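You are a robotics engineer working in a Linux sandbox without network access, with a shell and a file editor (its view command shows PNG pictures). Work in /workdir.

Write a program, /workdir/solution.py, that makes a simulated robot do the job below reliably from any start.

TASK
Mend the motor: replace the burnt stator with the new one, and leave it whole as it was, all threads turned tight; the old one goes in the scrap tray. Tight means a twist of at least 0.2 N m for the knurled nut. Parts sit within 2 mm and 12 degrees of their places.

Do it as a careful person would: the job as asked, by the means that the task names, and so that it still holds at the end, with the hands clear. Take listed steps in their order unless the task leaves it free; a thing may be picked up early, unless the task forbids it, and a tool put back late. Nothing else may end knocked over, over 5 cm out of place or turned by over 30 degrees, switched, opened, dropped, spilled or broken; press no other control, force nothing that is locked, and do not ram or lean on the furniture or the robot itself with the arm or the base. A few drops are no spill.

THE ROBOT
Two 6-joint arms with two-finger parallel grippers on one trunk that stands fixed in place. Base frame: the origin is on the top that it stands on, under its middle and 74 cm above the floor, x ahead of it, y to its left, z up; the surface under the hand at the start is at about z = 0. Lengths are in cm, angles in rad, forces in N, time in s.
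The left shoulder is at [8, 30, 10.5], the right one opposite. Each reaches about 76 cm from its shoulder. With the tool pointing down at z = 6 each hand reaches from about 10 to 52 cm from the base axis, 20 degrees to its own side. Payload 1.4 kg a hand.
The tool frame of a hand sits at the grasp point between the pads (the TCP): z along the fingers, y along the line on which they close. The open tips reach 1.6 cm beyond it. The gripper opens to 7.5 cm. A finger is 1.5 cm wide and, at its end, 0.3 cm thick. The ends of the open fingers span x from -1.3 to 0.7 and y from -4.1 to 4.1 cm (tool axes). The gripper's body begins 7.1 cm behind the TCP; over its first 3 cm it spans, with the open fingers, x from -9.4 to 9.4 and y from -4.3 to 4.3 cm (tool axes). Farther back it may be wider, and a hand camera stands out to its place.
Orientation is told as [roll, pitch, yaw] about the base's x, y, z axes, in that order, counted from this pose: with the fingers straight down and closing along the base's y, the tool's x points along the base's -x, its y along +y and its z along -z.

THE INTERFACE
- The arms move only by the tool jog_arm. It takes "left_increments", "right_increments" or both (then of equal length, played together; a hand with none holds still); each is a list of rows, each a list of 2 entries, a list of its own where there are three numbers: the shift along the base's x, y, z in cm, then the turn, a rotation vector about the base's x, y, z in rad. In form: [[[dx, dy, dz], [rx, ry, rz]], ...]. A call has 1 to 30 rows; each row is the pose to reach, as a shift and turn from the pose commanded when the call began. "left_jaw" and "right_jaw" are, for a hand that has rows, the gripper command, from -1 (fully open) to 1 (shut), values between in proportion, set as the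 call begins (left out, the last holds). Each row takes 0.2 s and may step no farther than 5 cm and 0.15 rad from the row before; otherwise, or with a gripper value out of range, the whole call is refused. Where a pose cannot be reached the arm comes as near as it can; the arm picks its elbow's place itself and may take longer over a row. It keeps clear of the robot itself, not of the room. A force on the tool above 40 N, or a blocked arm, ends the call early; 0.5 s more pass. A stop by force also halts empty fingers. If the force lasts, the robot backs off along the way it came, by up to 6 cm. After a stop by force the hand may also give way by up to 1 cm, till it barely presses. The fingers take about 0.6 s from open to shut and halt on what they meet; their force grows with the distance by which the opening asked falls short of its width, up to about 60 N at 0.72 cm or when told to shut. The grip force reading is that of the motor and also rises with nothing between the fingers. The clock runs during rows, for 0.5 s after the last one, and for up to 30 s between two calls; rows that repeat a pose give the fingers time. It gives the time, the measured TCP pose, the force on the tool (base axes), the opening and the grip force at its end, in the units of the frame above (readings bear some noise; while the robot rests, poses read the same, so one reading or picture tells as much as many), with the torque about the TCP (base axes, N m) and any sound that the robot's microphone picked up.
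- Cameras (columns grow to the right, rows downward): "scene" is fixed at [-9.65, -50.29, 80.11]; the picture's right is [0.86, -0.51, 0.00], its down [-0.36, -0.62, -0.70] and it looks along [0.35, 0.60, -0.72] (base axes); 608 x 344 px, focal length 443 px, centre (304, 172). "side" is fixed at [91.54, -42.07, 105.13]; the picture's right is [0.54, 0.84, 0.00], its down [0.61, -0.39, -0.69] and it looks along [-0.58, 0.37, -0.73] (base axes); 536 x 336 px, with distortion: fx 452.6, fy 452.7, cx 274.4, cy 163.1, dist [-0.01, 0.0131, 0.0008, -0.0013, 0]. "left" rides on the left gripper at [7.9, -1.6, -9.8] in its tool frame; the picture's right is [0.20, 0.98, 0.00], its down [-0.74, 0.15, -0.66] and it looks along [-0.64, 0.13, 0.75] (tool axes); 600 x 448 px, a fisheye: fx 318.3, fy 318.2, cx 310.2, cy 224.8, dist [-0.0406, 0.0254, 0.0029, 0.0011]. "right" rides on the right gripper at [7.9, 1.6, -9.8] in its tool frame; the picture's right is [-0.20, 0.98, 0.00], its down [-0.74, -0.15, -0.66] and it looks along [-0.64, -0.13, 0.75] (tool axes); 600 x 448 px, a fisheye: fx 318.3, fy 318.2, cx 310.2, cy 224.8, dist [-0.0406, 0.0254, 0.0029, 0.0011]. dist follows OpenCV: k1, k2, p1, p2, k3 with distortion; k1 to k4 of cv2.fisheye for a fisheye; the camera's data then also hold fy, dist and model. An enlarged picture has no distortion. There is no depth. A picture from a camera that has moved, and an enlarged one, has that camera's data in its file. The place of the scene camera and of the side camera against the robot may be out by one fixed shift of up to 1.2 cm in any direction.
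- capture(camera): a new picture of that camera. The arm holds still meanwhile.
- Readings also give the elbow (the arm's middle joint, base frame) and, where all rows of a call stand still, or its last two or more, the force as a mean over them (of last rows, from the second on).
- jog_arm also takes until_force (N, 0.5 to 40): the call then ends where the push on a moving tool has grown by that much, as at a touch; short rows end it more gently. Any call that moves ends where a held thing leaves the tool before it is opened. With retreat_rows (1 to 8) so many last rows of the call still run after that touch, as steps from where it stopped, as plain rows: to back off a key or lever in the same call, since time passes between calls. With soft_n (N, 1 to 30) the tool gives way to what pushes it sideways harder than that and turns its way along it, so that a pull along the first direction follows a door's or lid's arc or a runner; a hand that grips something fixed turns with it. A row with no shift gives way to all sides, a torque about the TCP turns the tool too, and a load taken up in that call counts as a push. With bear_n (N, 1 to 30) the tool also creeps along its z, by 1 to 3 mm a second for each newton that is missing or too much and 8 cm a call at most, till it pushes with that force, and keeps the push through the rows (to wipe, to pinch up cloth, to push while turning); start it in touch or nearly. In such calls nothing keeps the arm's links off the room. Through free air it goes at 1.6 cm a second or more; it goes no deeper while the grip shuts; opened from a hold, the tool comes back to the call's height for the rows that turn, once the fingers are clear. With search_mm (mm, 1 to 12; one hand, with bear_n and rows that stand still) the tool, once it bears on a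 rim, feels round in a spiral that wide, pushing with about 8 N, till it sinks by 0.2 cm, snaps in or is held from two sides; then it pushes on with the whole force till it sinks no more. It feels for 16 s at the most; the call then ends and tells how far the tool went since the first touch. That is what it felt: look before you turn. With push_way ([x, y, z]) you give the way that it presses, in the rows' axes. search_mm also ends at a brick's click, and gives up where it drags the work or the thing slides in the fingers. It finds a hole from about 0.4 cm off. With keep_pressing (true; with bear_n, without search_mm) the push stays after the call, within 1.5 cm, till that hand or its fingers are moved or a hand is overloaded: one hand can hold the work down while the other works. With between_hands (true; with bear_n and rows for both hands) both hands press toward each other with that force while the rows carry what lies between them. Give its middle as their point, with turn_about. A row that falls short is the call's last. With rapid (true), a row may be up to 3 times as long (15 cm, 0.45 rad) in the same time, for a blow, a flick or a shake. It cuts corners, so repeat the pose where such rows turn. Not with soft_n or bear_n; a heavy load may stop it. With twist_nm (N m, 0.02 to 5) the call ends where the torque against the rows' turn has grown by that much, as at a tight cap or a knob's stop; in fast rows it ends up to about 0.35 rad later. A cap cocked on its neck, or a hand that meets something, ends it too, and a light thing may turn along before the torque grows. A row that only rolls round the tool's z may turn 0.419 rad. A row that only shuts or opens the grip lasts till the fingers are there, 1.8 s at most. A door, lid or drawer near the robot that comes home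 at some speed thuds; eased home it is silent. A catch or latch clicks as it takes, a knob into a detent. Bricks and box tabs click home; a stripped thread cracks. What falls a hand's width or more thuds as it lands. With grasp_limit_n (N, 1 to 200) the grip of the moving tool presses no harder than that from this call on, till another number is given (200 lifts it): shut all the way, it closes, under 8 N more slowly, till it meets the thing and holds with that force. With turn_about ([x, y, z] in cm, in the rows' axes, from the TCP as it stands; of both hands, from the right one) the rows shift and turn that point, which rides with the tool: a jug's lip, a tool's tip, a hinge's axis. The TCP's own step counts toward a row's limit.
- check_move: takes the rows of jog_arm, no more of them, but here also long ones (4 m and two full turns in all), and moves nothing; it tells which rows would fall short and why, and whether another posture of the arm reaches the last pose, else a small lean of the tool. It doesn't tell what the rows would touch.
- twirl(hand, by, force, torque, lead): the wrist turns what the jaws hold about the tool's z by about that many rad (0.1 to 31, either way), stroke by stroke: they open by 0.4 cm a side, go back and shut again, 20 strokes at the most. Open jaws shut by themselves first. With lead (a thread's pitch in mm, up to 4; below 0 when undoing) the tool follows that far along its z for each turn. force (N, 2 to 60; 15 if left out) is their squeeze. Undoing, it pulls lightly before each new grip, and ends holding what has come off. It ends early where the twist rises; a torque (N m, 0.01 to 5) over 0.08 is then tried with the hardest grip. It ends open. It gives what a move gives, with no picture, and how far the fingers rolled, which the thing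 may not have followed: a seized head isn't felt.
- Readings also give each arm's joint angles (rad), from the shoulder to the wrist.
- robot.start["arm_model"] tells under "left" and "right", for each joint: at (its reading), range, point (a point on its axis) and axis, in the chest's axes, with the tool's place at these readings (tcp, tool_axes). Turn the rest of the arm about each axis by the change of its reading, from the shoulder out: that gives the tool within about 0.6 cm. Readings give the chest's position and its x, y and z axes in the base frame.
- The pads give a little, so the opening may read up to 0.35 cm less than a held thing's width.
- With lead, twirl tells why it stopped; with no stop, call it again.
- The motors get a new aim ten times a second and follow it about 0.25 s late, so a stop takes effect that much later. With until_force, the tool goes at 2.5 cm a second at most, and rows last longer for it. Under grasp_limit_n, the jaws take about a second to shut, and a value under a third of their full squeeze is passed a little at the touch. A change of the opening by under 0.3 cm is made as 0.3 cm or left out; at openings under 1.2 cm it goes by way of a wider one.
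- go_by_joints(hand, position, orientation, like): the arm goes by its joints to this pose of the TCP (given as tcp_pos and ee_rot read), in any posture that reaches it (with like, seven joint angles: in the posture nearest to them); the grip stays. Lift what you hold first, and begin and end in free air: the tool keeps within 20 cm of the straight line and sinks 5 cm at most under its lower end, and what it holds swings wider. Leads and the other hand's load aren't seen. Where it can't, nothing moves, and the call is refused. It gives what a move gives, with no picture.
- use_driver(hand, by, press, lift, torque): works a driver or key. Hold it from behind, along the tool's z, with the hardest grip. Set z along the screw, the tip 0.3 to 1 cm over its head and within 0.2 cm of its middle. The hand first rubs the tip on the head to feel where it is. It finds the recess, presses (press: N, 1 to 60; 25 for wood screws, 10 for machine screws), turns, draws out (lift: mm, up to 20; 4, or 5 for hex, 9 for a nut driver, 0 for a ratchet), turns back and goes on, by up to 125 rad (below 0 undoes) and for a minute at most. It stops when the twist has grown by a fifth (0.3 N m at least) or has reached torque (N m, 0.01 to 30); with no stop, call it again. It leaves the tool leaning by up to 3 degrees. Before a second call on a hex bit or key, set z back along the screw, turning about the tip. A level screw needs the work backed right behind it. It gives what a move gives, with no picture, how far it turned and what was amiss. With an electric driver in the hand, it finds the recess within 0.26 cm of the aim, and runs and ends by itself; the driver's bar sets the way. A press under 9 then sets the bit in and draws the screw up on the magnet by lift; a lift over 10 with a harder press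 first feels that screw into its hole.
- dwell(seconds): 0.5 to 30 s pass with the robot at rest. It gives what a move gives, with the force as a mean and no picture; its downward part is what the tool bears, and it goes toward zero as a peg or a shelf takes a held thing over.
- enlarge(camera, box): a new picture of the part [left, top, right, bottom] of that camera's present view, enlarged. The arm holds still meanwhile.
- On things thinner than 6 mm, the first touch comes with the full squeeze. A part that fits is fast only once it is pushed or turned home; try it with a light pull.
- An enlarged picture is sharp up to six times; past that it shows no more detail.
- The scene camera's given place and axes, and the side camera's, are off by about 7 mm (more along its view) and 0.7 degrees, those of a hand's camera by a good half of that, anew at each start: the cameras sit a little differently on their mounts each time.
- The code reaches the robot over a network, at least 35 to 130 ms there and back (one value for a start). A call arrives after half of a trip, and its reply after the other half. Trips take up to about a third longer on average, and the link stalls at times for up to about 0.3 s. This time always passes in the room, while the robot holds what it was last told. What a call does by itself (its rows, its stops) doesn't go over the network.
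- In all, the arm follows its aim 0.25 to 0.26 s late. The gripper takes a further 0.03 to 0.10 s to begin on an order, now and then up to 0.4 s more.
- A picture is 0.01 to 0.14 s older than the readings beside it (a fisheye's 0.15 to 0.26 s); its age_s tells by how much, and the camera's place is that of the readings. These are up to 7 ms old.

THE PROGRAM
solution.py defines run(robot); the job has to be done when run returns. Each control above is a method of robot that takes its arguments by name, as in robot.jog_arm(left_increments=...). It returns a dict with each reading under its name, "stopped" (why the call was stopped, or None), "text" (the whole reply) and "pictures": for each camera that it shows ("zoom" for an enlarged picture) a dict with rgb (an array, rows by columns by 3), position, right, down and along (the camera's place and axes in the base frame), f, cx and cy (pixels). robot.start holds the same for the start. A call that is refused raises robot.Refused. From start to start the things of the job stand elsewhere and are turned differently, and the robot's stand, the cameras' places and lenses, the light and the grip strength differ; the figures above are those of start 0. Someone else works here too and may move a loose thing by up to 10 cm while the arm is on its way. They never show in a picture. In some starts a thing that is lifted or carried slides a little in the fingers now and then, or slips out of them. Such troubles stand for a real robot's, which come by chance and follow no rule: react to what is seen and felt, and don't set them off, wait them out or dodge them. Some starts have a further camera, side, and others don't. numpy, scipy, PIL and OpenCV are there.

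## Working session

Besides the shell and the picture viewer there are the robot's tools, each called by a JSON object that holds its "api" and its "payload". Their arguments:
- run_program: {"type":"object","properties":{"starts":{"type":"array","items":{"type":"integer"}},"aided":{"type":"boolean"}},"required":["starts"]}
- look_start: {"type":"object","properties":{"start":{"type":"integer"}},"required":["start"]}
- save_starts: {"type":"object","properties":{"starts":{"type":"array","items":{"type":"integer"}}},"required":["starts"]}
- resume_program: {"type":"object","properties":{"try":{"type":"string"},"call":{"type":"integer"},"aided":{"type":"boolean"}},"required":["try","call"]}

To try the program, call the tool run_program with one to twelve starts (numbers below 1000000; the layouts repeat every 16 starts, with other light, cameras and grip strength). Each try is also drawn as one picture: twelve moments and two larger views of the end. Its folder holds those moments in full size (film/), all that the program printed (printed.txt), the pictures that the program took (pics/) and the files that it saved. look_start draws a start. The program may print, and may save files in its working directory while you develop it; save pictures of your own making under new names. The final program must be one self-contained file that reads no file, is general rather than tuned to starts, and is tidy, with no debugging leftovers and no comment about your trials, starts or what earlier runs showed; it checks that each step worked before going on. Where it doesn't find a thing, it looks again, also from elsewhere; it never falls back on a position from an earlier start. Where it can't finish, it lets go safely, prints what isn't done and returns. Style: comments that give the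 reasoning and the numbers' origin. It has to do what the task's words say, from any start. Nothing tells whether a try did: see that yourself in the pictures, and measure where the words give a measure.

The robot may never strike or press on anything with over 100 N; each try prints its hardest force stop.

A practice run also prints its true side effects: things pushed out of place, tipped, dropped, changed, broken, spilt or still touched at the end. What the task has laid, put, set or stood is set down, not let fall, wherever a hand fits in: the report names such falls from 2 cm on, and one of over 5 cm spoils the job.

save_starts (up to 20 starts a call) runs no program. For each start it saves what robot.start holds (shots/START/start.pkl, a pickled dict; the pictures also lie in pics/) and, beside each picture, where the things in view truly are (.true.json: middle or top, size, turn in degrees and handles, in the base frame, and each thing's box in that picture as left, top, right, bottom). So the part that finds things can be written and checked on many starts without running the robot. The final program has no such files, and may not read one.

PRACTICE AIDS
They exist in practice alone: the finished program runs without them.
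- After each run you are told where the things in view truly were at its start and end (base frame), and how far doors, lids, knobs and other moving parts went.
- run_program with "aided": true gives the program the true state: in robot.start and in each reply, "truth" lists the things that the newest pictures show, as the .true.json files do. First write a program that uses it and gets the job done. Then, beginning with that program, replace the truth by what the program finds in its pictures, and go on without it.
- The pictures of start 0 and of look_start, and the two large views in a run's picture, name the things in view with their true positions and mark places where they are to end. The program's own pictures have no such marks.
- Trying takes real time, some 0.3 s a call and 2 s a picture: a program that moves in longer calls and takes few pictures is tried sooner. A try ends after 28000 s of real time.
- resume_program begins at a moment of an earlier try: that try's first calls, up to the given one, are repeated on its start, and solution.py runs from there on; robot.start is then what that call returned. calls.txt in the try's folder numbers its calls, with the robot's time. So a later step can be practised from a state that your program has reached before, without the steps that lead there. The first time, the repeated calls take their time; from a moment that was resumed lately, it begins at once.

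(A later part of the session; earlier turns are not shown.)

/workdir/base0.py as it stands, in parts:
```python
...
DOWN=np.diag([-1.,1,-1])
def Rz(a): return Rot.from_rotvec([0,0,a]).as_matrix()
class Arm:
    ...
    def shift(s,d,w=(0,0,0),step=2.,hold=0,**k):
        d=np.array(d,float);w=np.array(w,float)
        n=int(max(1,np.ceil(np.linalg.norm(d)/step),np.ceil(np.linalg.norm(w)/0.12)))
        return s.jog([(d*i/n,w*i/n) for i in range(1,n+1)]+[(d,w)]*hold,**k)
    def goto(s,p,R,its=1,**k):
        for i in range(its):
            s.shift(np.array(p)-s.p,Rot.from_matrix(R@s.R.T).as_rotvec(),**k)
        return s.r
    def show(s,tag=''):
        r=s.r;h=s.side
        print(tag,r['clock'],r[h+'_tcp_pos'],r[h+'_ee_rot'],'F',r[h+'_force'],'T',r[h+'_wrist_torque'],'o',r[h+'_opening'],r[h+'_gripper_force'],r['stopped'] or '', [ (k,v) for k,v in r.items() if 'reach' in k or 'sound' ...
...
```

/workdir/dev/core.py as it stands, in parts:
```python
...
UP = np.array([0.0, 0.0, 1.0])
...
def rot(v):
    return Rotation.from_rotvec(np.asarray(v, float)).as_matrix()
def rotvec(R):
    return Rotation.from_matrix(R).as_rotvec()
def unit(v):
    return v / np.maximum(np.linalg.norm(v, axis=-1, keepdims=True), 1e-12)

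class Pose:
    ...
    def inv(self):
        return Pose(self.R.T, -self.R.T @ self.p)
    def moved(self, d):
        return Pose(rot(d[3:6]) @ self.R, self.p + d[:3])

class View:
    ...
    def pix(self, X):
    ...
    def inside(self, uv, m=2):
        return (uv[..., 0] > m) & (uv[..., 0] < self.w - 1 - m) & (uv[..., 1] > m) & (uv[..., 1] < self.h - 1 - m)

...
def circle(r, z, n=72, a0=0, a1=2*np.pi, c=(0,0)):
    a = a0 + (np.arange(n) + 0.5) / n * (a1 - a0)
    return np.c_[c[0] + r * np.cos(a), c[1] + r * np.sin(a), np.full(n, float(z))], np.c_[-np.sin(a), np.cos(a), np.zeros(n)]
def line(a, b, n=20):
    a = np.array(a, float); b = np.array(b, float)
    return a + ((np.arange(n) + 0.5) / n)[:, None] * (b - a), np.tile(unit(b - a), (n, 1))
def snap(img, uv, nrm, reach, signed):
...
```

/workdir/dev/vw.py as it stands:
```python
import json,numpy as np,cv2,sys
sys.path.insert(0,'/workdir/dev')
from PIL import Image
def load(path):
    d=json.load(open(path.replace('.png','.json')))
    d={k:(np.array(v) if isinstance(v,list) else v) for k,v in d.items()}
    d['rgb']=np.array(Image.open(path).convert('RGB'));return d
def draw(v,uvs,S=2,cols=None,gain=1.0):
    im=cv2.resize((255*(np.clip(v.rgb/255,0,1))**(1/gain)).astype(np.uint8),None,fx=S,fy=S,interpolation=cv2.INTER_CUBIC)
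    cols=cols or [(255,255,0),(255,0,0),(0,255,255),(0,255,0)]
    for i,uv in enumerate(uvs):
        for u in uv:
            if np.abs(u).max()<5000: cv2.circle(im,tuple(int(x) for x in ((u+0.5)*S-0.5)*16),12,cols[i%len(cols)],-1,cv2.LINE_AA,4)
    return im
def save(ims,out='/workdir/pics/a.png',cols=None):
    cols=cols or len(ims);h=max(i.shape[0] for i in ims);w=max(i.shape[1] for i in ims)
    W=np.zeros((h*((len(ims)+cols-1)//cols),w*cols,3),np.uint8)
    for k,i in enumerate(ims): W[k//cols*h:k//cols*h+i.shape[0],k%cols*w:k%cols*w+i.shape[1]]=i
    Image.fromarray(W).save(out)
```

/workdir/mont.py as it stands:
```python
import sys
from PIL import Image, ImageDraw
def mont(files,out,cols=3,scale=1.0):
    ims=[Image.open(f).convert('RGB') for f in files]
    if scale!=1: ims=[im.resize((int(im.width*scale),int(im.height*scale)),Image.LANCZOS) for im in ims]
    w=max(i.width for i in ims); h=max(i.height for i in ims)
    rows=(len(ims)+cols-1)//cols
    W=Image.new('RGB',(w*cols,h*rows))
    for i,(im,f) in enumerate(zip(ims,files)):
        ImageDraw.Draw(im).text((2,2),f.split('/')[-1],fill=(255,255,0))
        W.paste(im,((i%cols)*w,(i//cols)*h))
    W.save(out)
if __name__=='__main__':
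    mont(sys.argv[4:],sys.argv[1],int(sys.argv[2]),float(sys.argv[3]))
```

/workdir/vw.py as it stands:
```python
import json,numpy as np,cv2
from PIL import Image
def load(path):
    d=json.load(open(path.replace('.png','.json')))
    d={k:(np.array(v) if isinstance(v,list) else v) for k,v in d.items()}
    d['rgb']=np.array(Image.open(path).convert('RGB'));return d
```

View /workdir/pics/a.png

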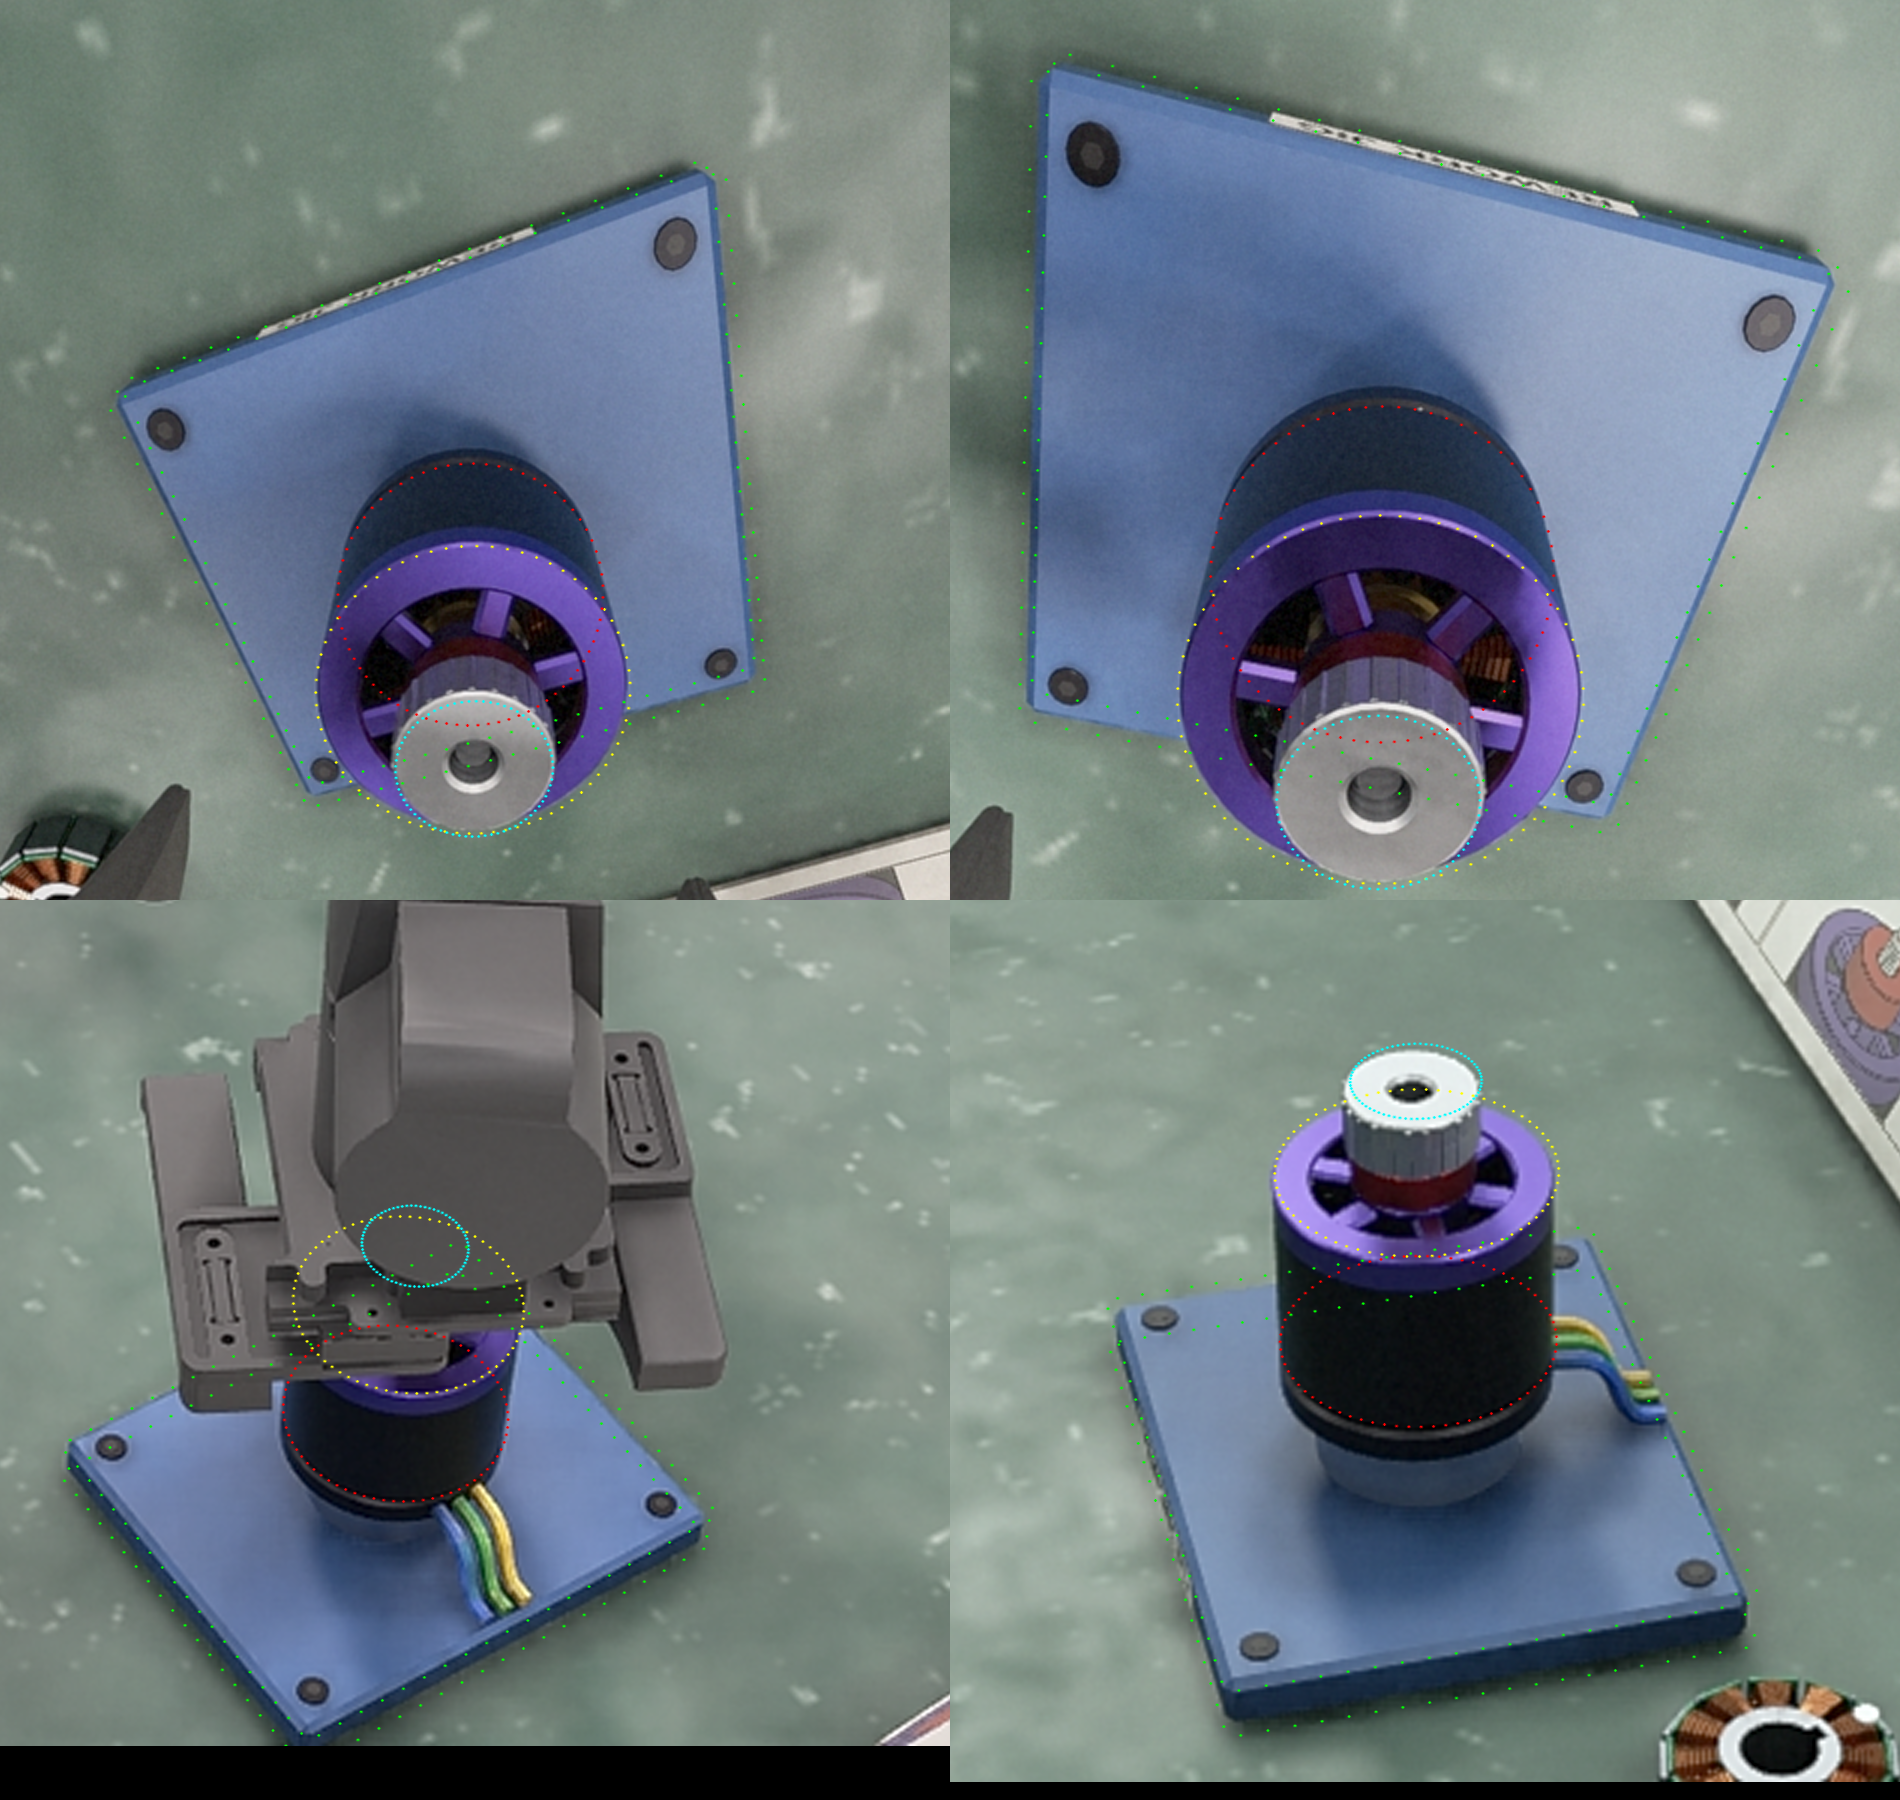

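```bash
cd /workdir; cat >> dev/core.py <<'EOF'

def channel(view, name):
    if not hasattr(view, "cache"): view.cache = {}
    if name not in view.cache:
        if "rgb" not in view.cache: view.cache["rgb"] = cv2.GaussianBlur(view.rgb, (0, 0), 0.7)
        mix = {"light": (1/3, 1/3, 1/3), "blue": (0, -1, 1), "b": (0,0,1), "red": (1, -1, 0), "yellow": (0.5, 0.5, -1), "purple": (0.5, -1, 0.5)}
        if name != "rgb": view.cache[name] = view.cache["rgb"] @ np.array(mix[name], np.float32)
    return view.cache[name]

def normals(view, T, X, D):
    uv = view.pix(T(X))
    t = unit(view.pix(T(X + 0.01 * D)) - uv)
    return uv, np.c_[-t[:, 1], t[:, 0]]

def hidden(X, eye, r, z0, z1):
    """points X hidden from eye by the upright cylinder r, z0..z1"""
    d = eye - X
    dz = np.where(np.abs(d[:, 2]) < 1e-6, 1e-6, d[:, 2])
    ta, tb = (z0 - X[:, 2]) / dz, (z1 - X[:, 2]) / dz
    lo, hi = np.maximum(np.minimum(ta, tb), 0), np.minimum(np.maximum(ta, tb), 1)
    t = np.clip(-(X[:, :2] * d[:, :2]).sum(1) / np.maximum((d[:, :2] ** 2).sum(1), 1e-9), lo, hi)
    return (hi > lo) & (np.linalg.norm(X[:, :2] + t[:, None] * d[:, :2], axis=1) < r)
EOF
cat > dev/ba2.py <<'EOF'
from vw import *
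from core import *
from scipy.optimize import least_squares
R='/workdir/runs/'
def plate(g,eye):
    E=[]
    for sx in(-1,1):
        for sy in(-1,1):
            X,D=circle(g['sr'],g['sz'],20,c=(sx*g['sx'],sy*g['sy']));E.append((X,D,'b',1,'screw'))
    a,b,h,c=g['a'],g['b'],g['h'],g['c']
    for n,half,L in(((1,0),a,b),((0,1),b,a),((-1,0),a,b),((0,-1),b,a)):
        n=np.array([*n,0.]);t=np.cross(UP,n)
        cand=[(half-c,h),(half,h-c),(half,c)]
        k=int(np.argmax([(o-eye@n)/(eye[2]-z) for o,z in cand]));o,z=cand[k]
        if k==2: continue
        X,D=line(n*o-t*(L-0.5)+UP*z,n*o+t*(L-0.5)+UP*z,30);E.append((X,D,'blue',-1,'side'))
    az=np.arctan2(eye[1],eye[0])
    X,D=circle(g['nr'],g['nz'],40,az+1.7,az+2*np.pi-1.7);E.append((X,D,'rgb',0,'nut'))
    X,D=circle(g['br'],g['bz'],40,az-1.2,az+1.2);E.append((X,D,'light',1,'bell'))
    return E
g=dict(sr=0.4,sz=1.25,sx=4.6,sy=5.6,a=5.5,b=6.5,h=1.2,c=0.15,nr=1.27,nz=10.45,br=2.1,bz=8.27)
files=[(R+'003_start0/pics/009_zoom.png',[31,13,0],0,[[438.29,172.85],[183.58,265.38],[461.02,382.36],[263.15,435.7]],[(-1,1),(-1,-1),(1,1),(1,-1)]),
(R+'004_start0/pics/013_zoom.png',[31,13,0],0,[[509.68,213.72],[172.23,127.66],[417.85,444.06],[159.81,393.6]],[(-1,1),(-1,-1),(1,1),(1,-1)]),
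(R+'003_start0/pics/007_left.png',[31,13,0],0,[[374.73,21.99],[224.82,66.18],[397.92,130.46],[268.4,162.49]],[(-1,1),(-1,-1),(1,1),(1,-1)]),
(R+'003_start0/pics/061_zoom.png',[31,13,0],0,[[170.9,232.83],[354.37,252.24],[238.31,314.07]],[(-1,-1),(1,1),(1,-1)]),
(R+'002_start12/pics/007_zoom.png',[38.2,15.6,0],-np.pi/4,[[382.86,274.83],[236.99,299.06],[203,189]],[(1,-1),(-1,-1),(-1,1)])]
V=[];Ts=[];Ms=[]
for f,p,yaw,uv,sg in files:
    v=View(load(f));M=Pose(rot([0,0,yaw]),p);T0=v.pose.inv@M
    X=np.array([[a*4.6,b*5.6,1.25] for a,b in sg])
    r=least_squares(lambda d:np.r_[(v.pix(T0.moved(d)(X))-(np.array(uv)-0.5)).ravel(),d[:3]*0.05,d[3:]*(300 if len(sg)==3 else 1)],np.zeros(6))
    V.append(v);Ts.append(T0.moved(r.x));Ms.append(M)
free=['sr','sz','sx','sy','a','h','nr','nz','br','bz']
for reach in (5,4,3,2,2):
    obs=[]
    for i,(v,T) in enumerate(zip(V,Ts)):
        eye=T.inv.p
        for j,(X,D,ch,sg,nm) in enumerate(plate(g,eye)):
            if i==3 and nm in('nut','bell'): continue
            uv,n=normals(v,T,X,D);o,s=snap(channel(v,ch),uv,n,reach,sg)
            ok=v.inside(uv,5)&(s>4)
            if nm in('screw','side'): ok&=~hidden(X,eye,3,1,8.4)&~hidden(X,eye,1.5,1,10.6)
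            if i==3: ok&=uv[:,1]>215
            obs.append((i,j,ok,uv+o[:,None]*n,n,eye))
    def res(x,sep=False):
        gg=dict(g);gg.update({k:g[k]+x[i] for i,k in enumerate(free)});x=x[len(free):]
        out=[];c={}
        for i,j,ok,q,n,eye in obs:
            if i not in c: c[i]=plate(gg,eye),Ts[i].moved(x[6*i:6*i+6])
            out.append(((V[i].pix(c[i][1](c[i][0][j][0]))-q)*n).sum(1)[ok])
        return out if sep else np.concatenate(out+[[(gg['h']-1.2)*30]])
    r=least_squares(res,np.zeros(len(free)+6*len(V)),loss='cauchy',f_scale=0.3)
    last=res(r.x,True)
    for i,k in enumerate(free): g[k]+=r.x[i]
    Ts=[T.moved(r.x[len(free)+6*i:][:6]) for i,T in enumerate(Ts)]
    print({k:round(float(v),3) for k,v in g.items()},np.median(abs(r.fun)))
for i in range(len(V)):
    print(i,[(round(float(np.median(e)),2),len(e)) for o,e in zip(obs,last) if o[0]==i and len(e)])
    C=Ms[i]@Ts[i].inv;print('  cam shift',(C.p-V[i].pose.p).round(2),'rot deg',np.degrees(rotvec(C.R@V[i].pose.R.T)).round(2))
EOF
python3 dev/ba2.py
```

```text
{'sr': 0.421, 'sz': 1.303, 'sx': 4.598, 'sy': 5.6, 'a': 5.496, 'b': 6.5, 'h': 1.2, 'c': 0.15, 'nr': 1.38, 'nz': 10.491, 'br': 2.177, 'bz': 8.357} 0.13794428943548415
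{'sr': 0.423, 'sz': 1.303, 'sx': 4.597, 'sy': 5.6, 'a': 5.495, 'b': 6.5, 'h': 1.2, 'c': 0.15, 'nr': 1.383, 'nz': 10.491, 'br': 2.175, 'bz': 8.352} 0.13536490134039705
{'sr': 0.423, 'sz': 1.305, 'sx': 4.598, 'sy': 5.6, 'a': 5.497, 'b': 6.5, 'h': 1.2, 'c': 0.15, 'nr': 1.382, 'nz': 10.494, 'br': 2.176, 'bz': 8.354} 0.13214856072504436
{'sr': 0.423, 'sz': 1.301, 'sx': 4.598, 'sy': 5.6, 'a': 5.495, 'b': 6.5, 'h': 1.2, 'c': 0.15, 'nr': 1.384, 'nz': 10.487, 'br': 2.176, 'bz': 8.35} 0.13702023060782786
{'sr': 0.423, 'sz': 1.3, 'sx': 4.599, 'sy': 5.601, 'a': 5.495, 'b': 6.5, 'h': 1.2, 'c': 0.15, 'nr': 1.384, 'nz': 10.489, 'br': 2.176, 'bz': 8.35} 0.13553585189660625
0 [(-0.03, 20), (-0.02, 20), (-0.1, 15), (-0.07, 20), (-0.06, 9), (0.02, 30), (0.08, 30), (-0.07, 40), (0.01, 40)]
  cam shift [-0.73 -0.05 -0.27] rot deg [-1.05 -2.94 -0.  ]
1 [(0.22, 20), (-0.07, 20), (-0.0, 20), (-0.14, 20), (0.07, 9), (-0.02, 30), (-0.02, 30), (-0.01, 40), (0.01, 38)]
  cam shift [-0.83 -0.07 -0.25] rot deg [-0.96 -3.06 -0.03]
2 [(0.19, 20), (-0.01, 20), (0.32, 16), (0.22, 20), (-0.03, 9), (-0.1, 30), (-0.01, 30), (0.08, 34), (-0.06, 39)]
  cam shift [-0.75 -0.05 -0.24] rot deg [-1.01 -2.98  0.01]
3 [(-0.07, 20), (-0.06, 20), (0.02, 20), (-0.02, 13), (0.03, 7)]
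  cam shift [0.59 0.58 0.97] rot deg [ 0.18 -0.45  0.58]
4 [(-0.12, 20), (-0.15, 20), (-0.12, 20), (-0.16, 10), (-0.03, 27), (-0.06, 10), (0.03, 40), (0.07, 39)]
  cam shift [0.79 1.16 0.51] rot deg [0.43 0.17 0.62]
```

```bash
cd /workdir; cat > dev/t2.py <<'EOF'
from vw import *
from core import *
R='/workdir/runs/004_start0/pics/'
ims=[]
for f,box in [('016_zoom.png',(220,250,400,430)),('018_zoom.png',(0,210,180,390)),('018_zoom.png',(420,290,600,470)),('024_zoom.png',(270,230,450,410))]:
    p=load(R+f);print(f,{k:v for k,v in p.items() if k!='rgb'})
    im=p['rgb'][box[1]:box[3],box[0]:box[2]]/255.
    im=cv2.resize((np.clip(im*2,0,1)**0.7*255).astype(np.uint8),None,fx=2.6,fy=2.6,interpolation=cv2.INTER_CUBIC);ims.append(im)
for s in (0,2,5,9):
    p=load(f'/workdir/shots/{s}/pics/000_left.png');im=p['rgb'][140:400,130:490]/255.
    ims.append(cv2.resize((np.clip(im*1.5,0,1)**0.8*255).astype(np.uint8),None,fx=1.3,fy=1.3,interpolation=cv2.INTER_CUBIC))
save(ims,cols=4)
EOF
python3 dev/t2.py
```

```text
016_zoom.png {'position': array([23.19, 11.19, 24.35]), 'right': array([-0.205 ,  0.9787,  0.0049]), 'down': array([0.7365, 0.1509, 0.6595]), 'along': array([ 0.6447,  0.1388, -0.7517]), 'f': 1517.5, 'cx': 300.8, 'cy': 475.8, 'age_s': 0.226}
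018_zoom.png {'position': array([23.19, 11.19, 24.35]), 'right': array([-0.205 ,  0.9787,  0.005 ]), 'down': array([0.7364, 0.1509, 0.6595]), 'along': array([ 0.6447,  0.1389, -0.7517]), 'f': 1517.5, 'cx': 300.8, 'cy': 475.8, 'age_s': 0.23}
018_zoom.png {'position': array([23.19, 11.19, 24.35]), 'right': array([-0.205 ,  0.9787,  0.005 ]), 'down': array([0.7364, 0.1509, 0.6595]), 'along': array([ 0.6447,  0.1389, -0.7517]), 'f': 1517.5, 'cx': 300.8, 'cy': 475.8, 'age_s': 0.23}
024_zoom.png {'position': array([ 26.94, -11.71,   8.68]), 'right': array([-0.9541,  0.2784,  0.1099]), 'down': array([0.1733, 0.2145, 0.9612]), 'along': array([ 0.244 ,  0.9363, -0.253 ]), 'f': 1348.4, 'cx': 105.6, 'cy': -141.8, 'age_s': 0.16}
```

View /workdir/pics/a.png

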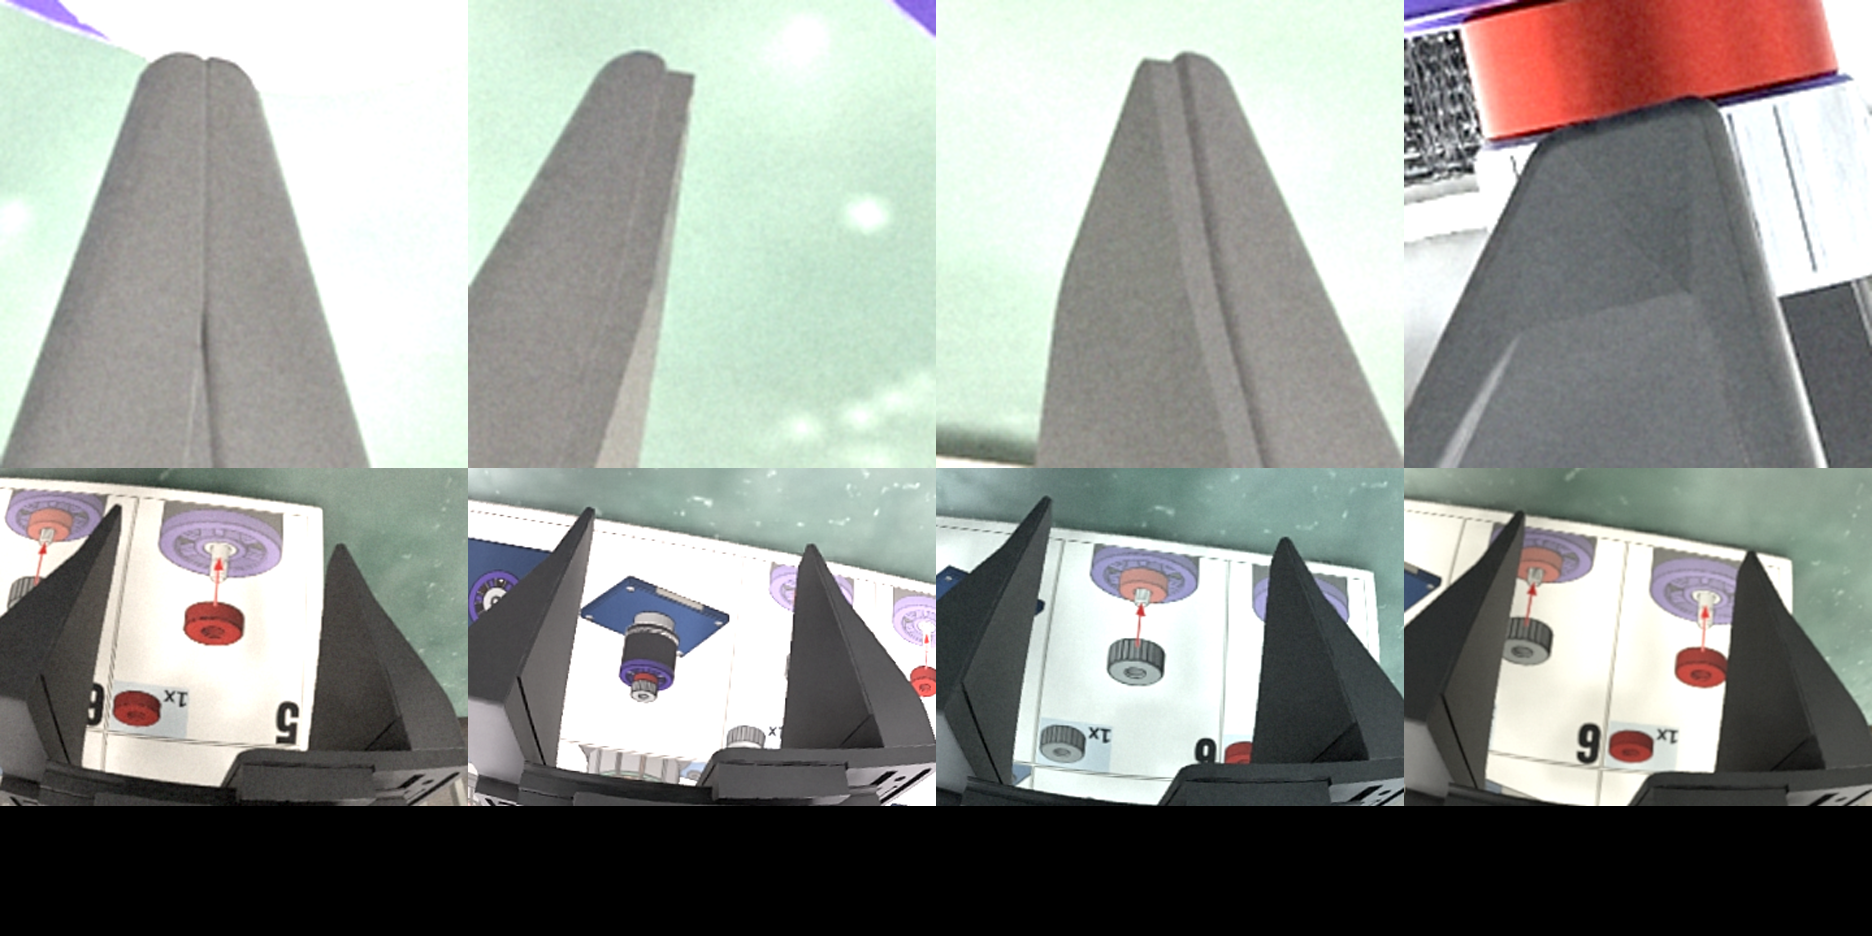

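```bash
cd /workdir; cat base0.py > solution.py; cat >> solution.py <<'EOF'
def run(robot):
    for side,sg in(('left',1),('right',-1)):
        A=Arm(robot,side)
        A.goto([25,sg*33,10],Rz(sg*0.5)@DOWN);A.show()
        for jaw in(-1,0,0.8):
            A.shift([0,0,0],jaw=jaw,hold=4);A.show()
            robot.enlarge(camera=side,box=[200,90,420,310] if jaw<0 else [245,130,375,260])
EOF
```

```text
(no output)
```

{"api": "run_program", "payload": {"starts": [0,2,5,9], "aided": true}}

```text
start 0: the program ran to its end; ended at 16 s after 14 calls; force stops 0; side effects: none; picture: runs/005_start0/film.png
truly, at the start (base frame, cm): new stator middle [37.6, -2.0, 1.1], turned -40.0 degrees; brass spacer middle [31.0, 13.0, 7.0], turned -90.0 degrees; purple rotor bell middle [31.0, 13.0, 6.1], turned -90.0 degrees; red collar middle [31.0, 13.0, 8.7], turned -90.0 degrees; knurled nut middle [31.0, 13.0, 9.8], turned -90.0 degrees; burnt stator middle [31.0, 13.0, 5.4], turned -90.0 degrees; mend scrap top [20.3, -16.9, 0.4], turned -101.0 degrees; leaflet middle [54.0, 15.5, 13.3], turned -86.0 degrees; scrap tray middle [20.3, -16.9, 1.1], turned -101.0 degrees
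truly, at the end (base frame, cm): new stator middle [37.6, -2.0, 1.1], turned -40.0 degrees; brass spacer middle [31.0, 13.0, 7.0], turned -90.0 degrees; purple rotor bell middle [31.0, 13.0, 6.1], turned -90.0 degrees; red collar middle [31.0, 13.0, 8.7], turned -90.0 degrees; knurled nut middle [31.0, 13.0, 9.8], turned -90.0 degrees; burnt stator middle [31.0, 13.0, 5.4], turned -90.0 degrees; mend scrap top [20.3, -16.9, 0.4], turned -101.0 degrees; scrap tray middle [20.3, -16.9, 1.1], turned -101.0 degrees; leaflet middle [54.0, 15.5, 13.3], turned -86.0 degrees
 2.2 [25.2, 33.01, 10.04] [0.0, 0.002, 0.492] F [0.0, -1.2, -0.9] T [-0.01, -0.01, -0.05] o 7.5 0.1  
 3.8 [25.19, 33.01, 10.04] [0.0, 0.002, 0.492] F [0.8, 0.0, 0.9] T [0.01, 0.0, -0.05] o 7.5 0.1  
 5.8 [25.2, 32.99, 10.04] [0.0, 0.002, 0.494] F [1.2, 0.0, -0.8] T [0.0, 0.0, -0.04] o 3.79 0.0  
 7.8 [25.17, 33.0, 10.04] [0.0, 0.002, 0.494] F [2.0, -0.9, 2.1] T [0.01, 0.03, 0.01] o 0.79 0.1  
 10.2 [25.04, -32.84, 10.0] [-0.003, 0.003, -0.487] F [4.3, 0.0, 2.1] T [0.03, 0.07, 0.05] o 7.5 0.0  
 11.8 [25.02, -32.84, 10.0] [-0.003, 0.005, -0.489] F [2.1, -0.7, 1.9] T [0.02, 0.03, 0.04] o 7.5 0.0  
 13.8 [25.01, -32.88, 10.04] [-0.002, 0.003, -0.493] F [1.0, 0.3, 0.8] T [0.03, 0.07, 0.01] o 3.79 0.1  
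 15.7 [25.0, -32.91, 10.04] [-0.002, 0.003, -0.494] F [1.1, 0.4, -0.1] T [0.01, 0.01, 0.0] o 0.79 0.1

start 2: the program ran to its end; ended at 15 s after 14 calls; force stops 0; side effects: none; picture: runs/005_start2/film.png
truly, at the start (base frame, cm): new stator middle [37.8, 5.7, 1.1], turned -178.0 degrees; brass spacer middle [36.0, 18.0, 7.0], turned -90.0 degrees; purple rotor bell middle [36.0, 18.0, 6.1], turned -90.0 degrees; red collar middle [36.0, 18.0, 8.7], turned -90.0 degrees; knurled nut middle [36.0, 18.0, 9.8], turned -90.0 degrees; burnt stator middle [36.0, 18.0, 5.4], turned -90.0 degrees; mend scrap top [35.7, -16.4, 0.4], turned -79.0 degrees; leaflet middle [57.1, 33.0, 13.3], turned -93.0 degrees; scrap tray middle [35.7, -16.4, 1.1], turned -79.0 degrees
truly, at the end (base frame, cm): new stator middle [37.8, 5.7, 1.1], turned -178.0 degrees; brass spacer middle [36.0, 18.0, 7.0], turned -90.0 degrees; purple rotor bell middle [36.0, 18.0, 6.1], turned -90.0 degrees; red collar middle [36.0, 18.0, 8.7], turned -90.0 degrees; knurled nut middle [36.0, 18.0, 9.8], turned -90.0 degrees; burnt stator middle [36.0, 18.0, 5.4], turned -90.0 degrees; mend scrap top [35.7, -16.4, 0.4], turned -79.0 degrees; scrap tray middle [35.7, -16.4, 1.1], turned -79.0 degrees; leaflet middle [57.1, 33.0, 13.3], turned -93.0 degrees
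 2.2 [25.32, 33.05, 9.9] [0.0, 0.0, 0.494] F [3.9, 0.4, 1.5] T [-0.04, 0.0, -0.07] o 7.5 0.1  
 3.8 [25.31, 33.04, 9.89] [0.0, 0.002, 0.492] F [3.5, -0.8, 1.0] T [0.01, 0.01, -0.04] o 7.5 0.0  
 5.7 [25.3, 33.02, 9.89] [0.0, 0.002, 0.495] F [3.2, 0.1, 1.4] T [-0.05, -0.02, -0.05] o 3.8 0.1  
 7.6 [25.3, 33.04, 9.88] [0.0, 0.002, 0.497] F [2.9, 0.4, 1.0] T [0.01, 0.01, 0.0] o 0.8 0.0  
 9.9 [25.12, -32.85, 9.99] [0.002, 0.005, -0.494] F [0.9, 0.0, 0.4] T [-0.01, 0.01, -0.01] o 7.5 0.1  
 11.5 [25.11, -32.88, 9.99] [0.0, 0.003, -0.496] F [1.8, 0.9, 1.2] T [0.01, 0.03, 0.02] o 7.5 0.0  
 13.3 [25.11, -32.87, 9.98] [0.0, 0.004, -0.498] F [1.8, 0.5, 1.1] T [0.05, 0.03, 0.02] o 3.8 0.1  
 15.2 [25.1, -32.87, 9.98] [0.0, 0.005, -0.496] F [2.1, 0.1, 0.9] T [-0.01, 0.05, -0.01] o 0.8 0.0

start 5: the program ran to its end; ended at 15 s after 14 calls; force stops 0; side effects: none; picture: runs/005_start5/film.png
truly, at the start (base frame, cm): new stator middle [37.3, 4.8, 1.1], turned 90.0 degrees; brass spacer middle [36.0, 18.0, 7.0], turned -90.0 degrees; purple rotor bell middle [36.0, 18.0, 6.1], turned -90.0 degrees; red collar middle [36.0, 18.0, 8.7], turned -90.0 degrees; knurled nut middle [36.0, 18.0, 9.8], turned -90.0 degrees; burnt stator middle [36.0, 18.0, 5.4], turned -90.0 degrees; mend scrap top [37.9, -10.3, 0.4], turned -8.0 degrees; leaflet middle [56.2, 24.2, 13.3], turned -91.0 degrees; scrap tray middle [37.9, -10.3, 1.1], turned -8.0 degrees
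truly, at the end (base frame, cm): new stator middle [37.3, 4.8, 1.1], turned 90.0 degrees; brass spacer middle [36.0, 18.0, 7.0], turned -90.0 degrees; purple rotor bell middle [36.0, 18.0, 6.1], turned -90.0 degrees; red collar middle [36.0, 18.0, 8.7], turned -90.0 degrees; knurled nut middle [36.0, 18.0, 9.8], turned -90.0 degrees; burnt stator middle [36.0, 18.0, 5.4], turned -90.0 degrees; mend scrap top [37.9, -10.3, 0.4], turned -8.0 degrees; scrap tray middle [37.9, -10.3, 1.1], turned -8.0 degrees; leaflet middle [56.2, 24.2, 13.3], turned -91.0 degrees
 2.2 [25.15, 32.95, 10.13] [0.0, 0.004, 0.487] F [3.7, 0.2, 1.2] T [0.02, 0.04, -0.01] o 7.51 0.0  
 3.8 [25.14, 32.94, 10.13] [0.002, 0.005, 0.487] F [2.6, 0.0, 1.6] T [-0.02, 0.01, 0.01] o 7.51 0.1  
 5.6 [25.14, 32.96, 10.12] [0.0, 0.005, 0.489] F [1.4, -0.8, 1.4] T [-0.02, 0.03, -0.02] o 3.81 0.1  
 7.4 [25.14, 32.99, 10.08] [0.002, 0.004, 0.492] F [2.2, 0.2, 0.3] T [0.0, 0.03, -0.02] o 0.82 0.1  
 9.7 [25.09, -32.95, 10.0] [0.0, 0.007, -0.492] F [2.6, 0.5, 1.2] T [0.02, 0.04, 0.02] o 7.51 0.0  
 11.3 [25.08, -32.95, 10.0] [0.0, 0.009, -0.492] F [2.2, -0.4, 1.1] T [0.03, 0.02, 0.07] o 7.51 0.1  
 13.1 [25.01, -32.99, 9.98] [0.0, 0.007, -0.494] F [2.0, 0.0, 1.4] T [0.06, 0.03, 0.0] o 3.81 0.1  
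 15.0 [24.99, -32.97, 9.92] [0.0, 0.005, -0.496] F [1.5, -0.7, 0.5] T [0.03, 0.04, 0.02] o 0.82 0.0

start 9: the program ran to its end; ended at 15 s after 14 calls; force stops 0; side effects: none; picture: runs/005_start9/film.png
truly, at the start (base frame, cm): new stator middle [20.8, 5.6, 1.1], turned -82.0 degrees; brass spacer middle [31.0, 13.0, 7.0], turned -90.0 degrees; purple rotor bell middle [31.0, 13.0, 6.1], turned -90.0 degrees; red collar middle [31.0, 13.0, 8.7], turned -90.0 degrees; knurled nut middle [31.0, 13.0, 9.8], turned -90.0 degrees; burnt stator middle [31.0, 13.0, 5.4], turned -90.0 degrees; mend scrap top [30.6, -9.0, 0.4], turned -125.0 degrees; leaflet middle [55.6, 20.4, 13.3], turned -89.0 degrees; scrap tray middle [30.6, -9.0, 1.1], turned -125.0 degrees
truly, at the end (base frame, cm): new stator middle [20.8, 5.6, 1.1], turned -82.0 degrees; brass spacer middle [31.0, 13.0, 7.0], turned -90.0 degrees; purple rotor bell middle [31.0, 13.0, 6.1], turned -90.0 degrees; red collar middle [31.0, 13.0, 8.7], turned -90.0 degrees; knurled nut middle [31.0, 13.0, 9.8], turned -90.0 degrees; burnt stator middle [31.0, 13.0, 5.4], turned -90.0 degrees; mend scrap top [30.6, -9.0, 0.4], turned -125.0 degrees; scrap tray middle [30.6, -9.0, 1.1], turned -125.0 degrees; leaflet middle [55.6, 20.4, 13.3], turned -89.0 degrees
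 2.2 [25.28, 32.82, 10.11] [0.003, 0.001, 0.492] F [2.9, -0.7, 2.0] T [-0.04, 0.03, -0.05] o 7.5 0.1  
 3.8 [25.28, 32.81, 10.1] [0.002, 0.001, 0.492] F [2.9, -0.2, 1.6] T [0.0, 0.02, -0.03] o 7.5 0.0  
 5.6 [25.21, 32.83, 10.03] [0.003, 0.005, 0.496] F [1.5, 0.2, 0.5] T [-0.02, 0.03, -0.02] o 3.79 0.0  
 7.4 [25.18, 32.88, 10.03] [0.0, 0.004, 0.501] F [2.1, 0.4, 2.2] T [0.04, 0.05, -0.01] o 0.79 0.0  
 9.7 [25.03, -32.93, 9.91] [0.0, 0.005, -0.489] F [3.7, 0.1, 1.9] T [0.0, 0.05, 0.0] o 7.5 0.0  
 11.2 [25.02, -32.93, 9.91] [-0.002, 0.007, -0.489] F [2.3, 0.6, 0.5] T [0.03, 0.03, 0.0] o 7.5 0.0  
 13.1 [24.99, -32.92, 9.84] [0.0, 0.003, -0.495] F [2.5, 1.0, 0.8] T [0.05, 0.02, 0.04] o 3.79 0.0  
 14.9 [24.98, -32.94, 9.85] [0.0, 0.006, -0.498] F [0.7, 0.3, -0.3] T [0.03, 0.04, -0.01] o 0.79 0.1
```

```bash
cd /workdir; ls runs; ls runs/005_start0/pics | grep zoom.png; cat runs/005_start0/printed.txt;  python3 mont.py pics/a.png 6 0.5 runs/00[5-8]*/pics/*zoom.png
```

```text
002_start12
003_start0
004_start0
005_start0
005_start2
005_start5
005_start9
003_zoom.png
006_zoom.png
008_zoom.png
012_zoom.png
014_zoom.png
016_zoom.png
 2.2 [25.2, 33.01, 10.04] [0.0, 0.002, 0.492] F [0.0, -1.2, -0.9] T [-0.01, -0.01, -0.05] o 7.5 0.1  
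 3.8 [25.19, 33.01, 10.04] [0.0, 0.002, 0.492] F [0.8, 0.0, 0.9] T [0.01, 0.0, -0.05] o 7.5 0.1  
 5.8 [25.2, 32.99, 10.04] [0.0, 0.002, 0.494] F [1.2, 0.0, -0.8] T [0.0, 0.0, -0.04] o 3.79 0.0  
 7.8 [25.17, 33.0, 10.04] [0.0, 0.002, 0.494] F [2.0, -0.9, 2.1] T [0.01, 0.03, 0.01] o 0.79 0.1  
 10.2 [25.04, -32.84, 10.0] [-0.003, 0.003, -0.487] F [4.3, 0.0, 2.1] T [0.03, 0.07, 0.05] o 7.5 0.0  
 11.8 [25.02, -32.84, 10.0] [-0.003, 0.005, -0.489] F [2.1, -0.7, 1.9] T [0.02, 0.03, 0.04] o 7.5 0.0  
 13.8 [25.01, -32.88, 10.04] [-0.002, 0.003, -0.493] F [1.0, 0.3, 0.8] T [0.03, 0.07, 0.01] o 3.79 0.1  
 15.7 [25.0, -32.91, 10.04] [-0.002, 0.003, -0.494] F [1.1, 0.4, -0.1] T [0.01, 0.01, 0.0] o 0.79 0.1  
```

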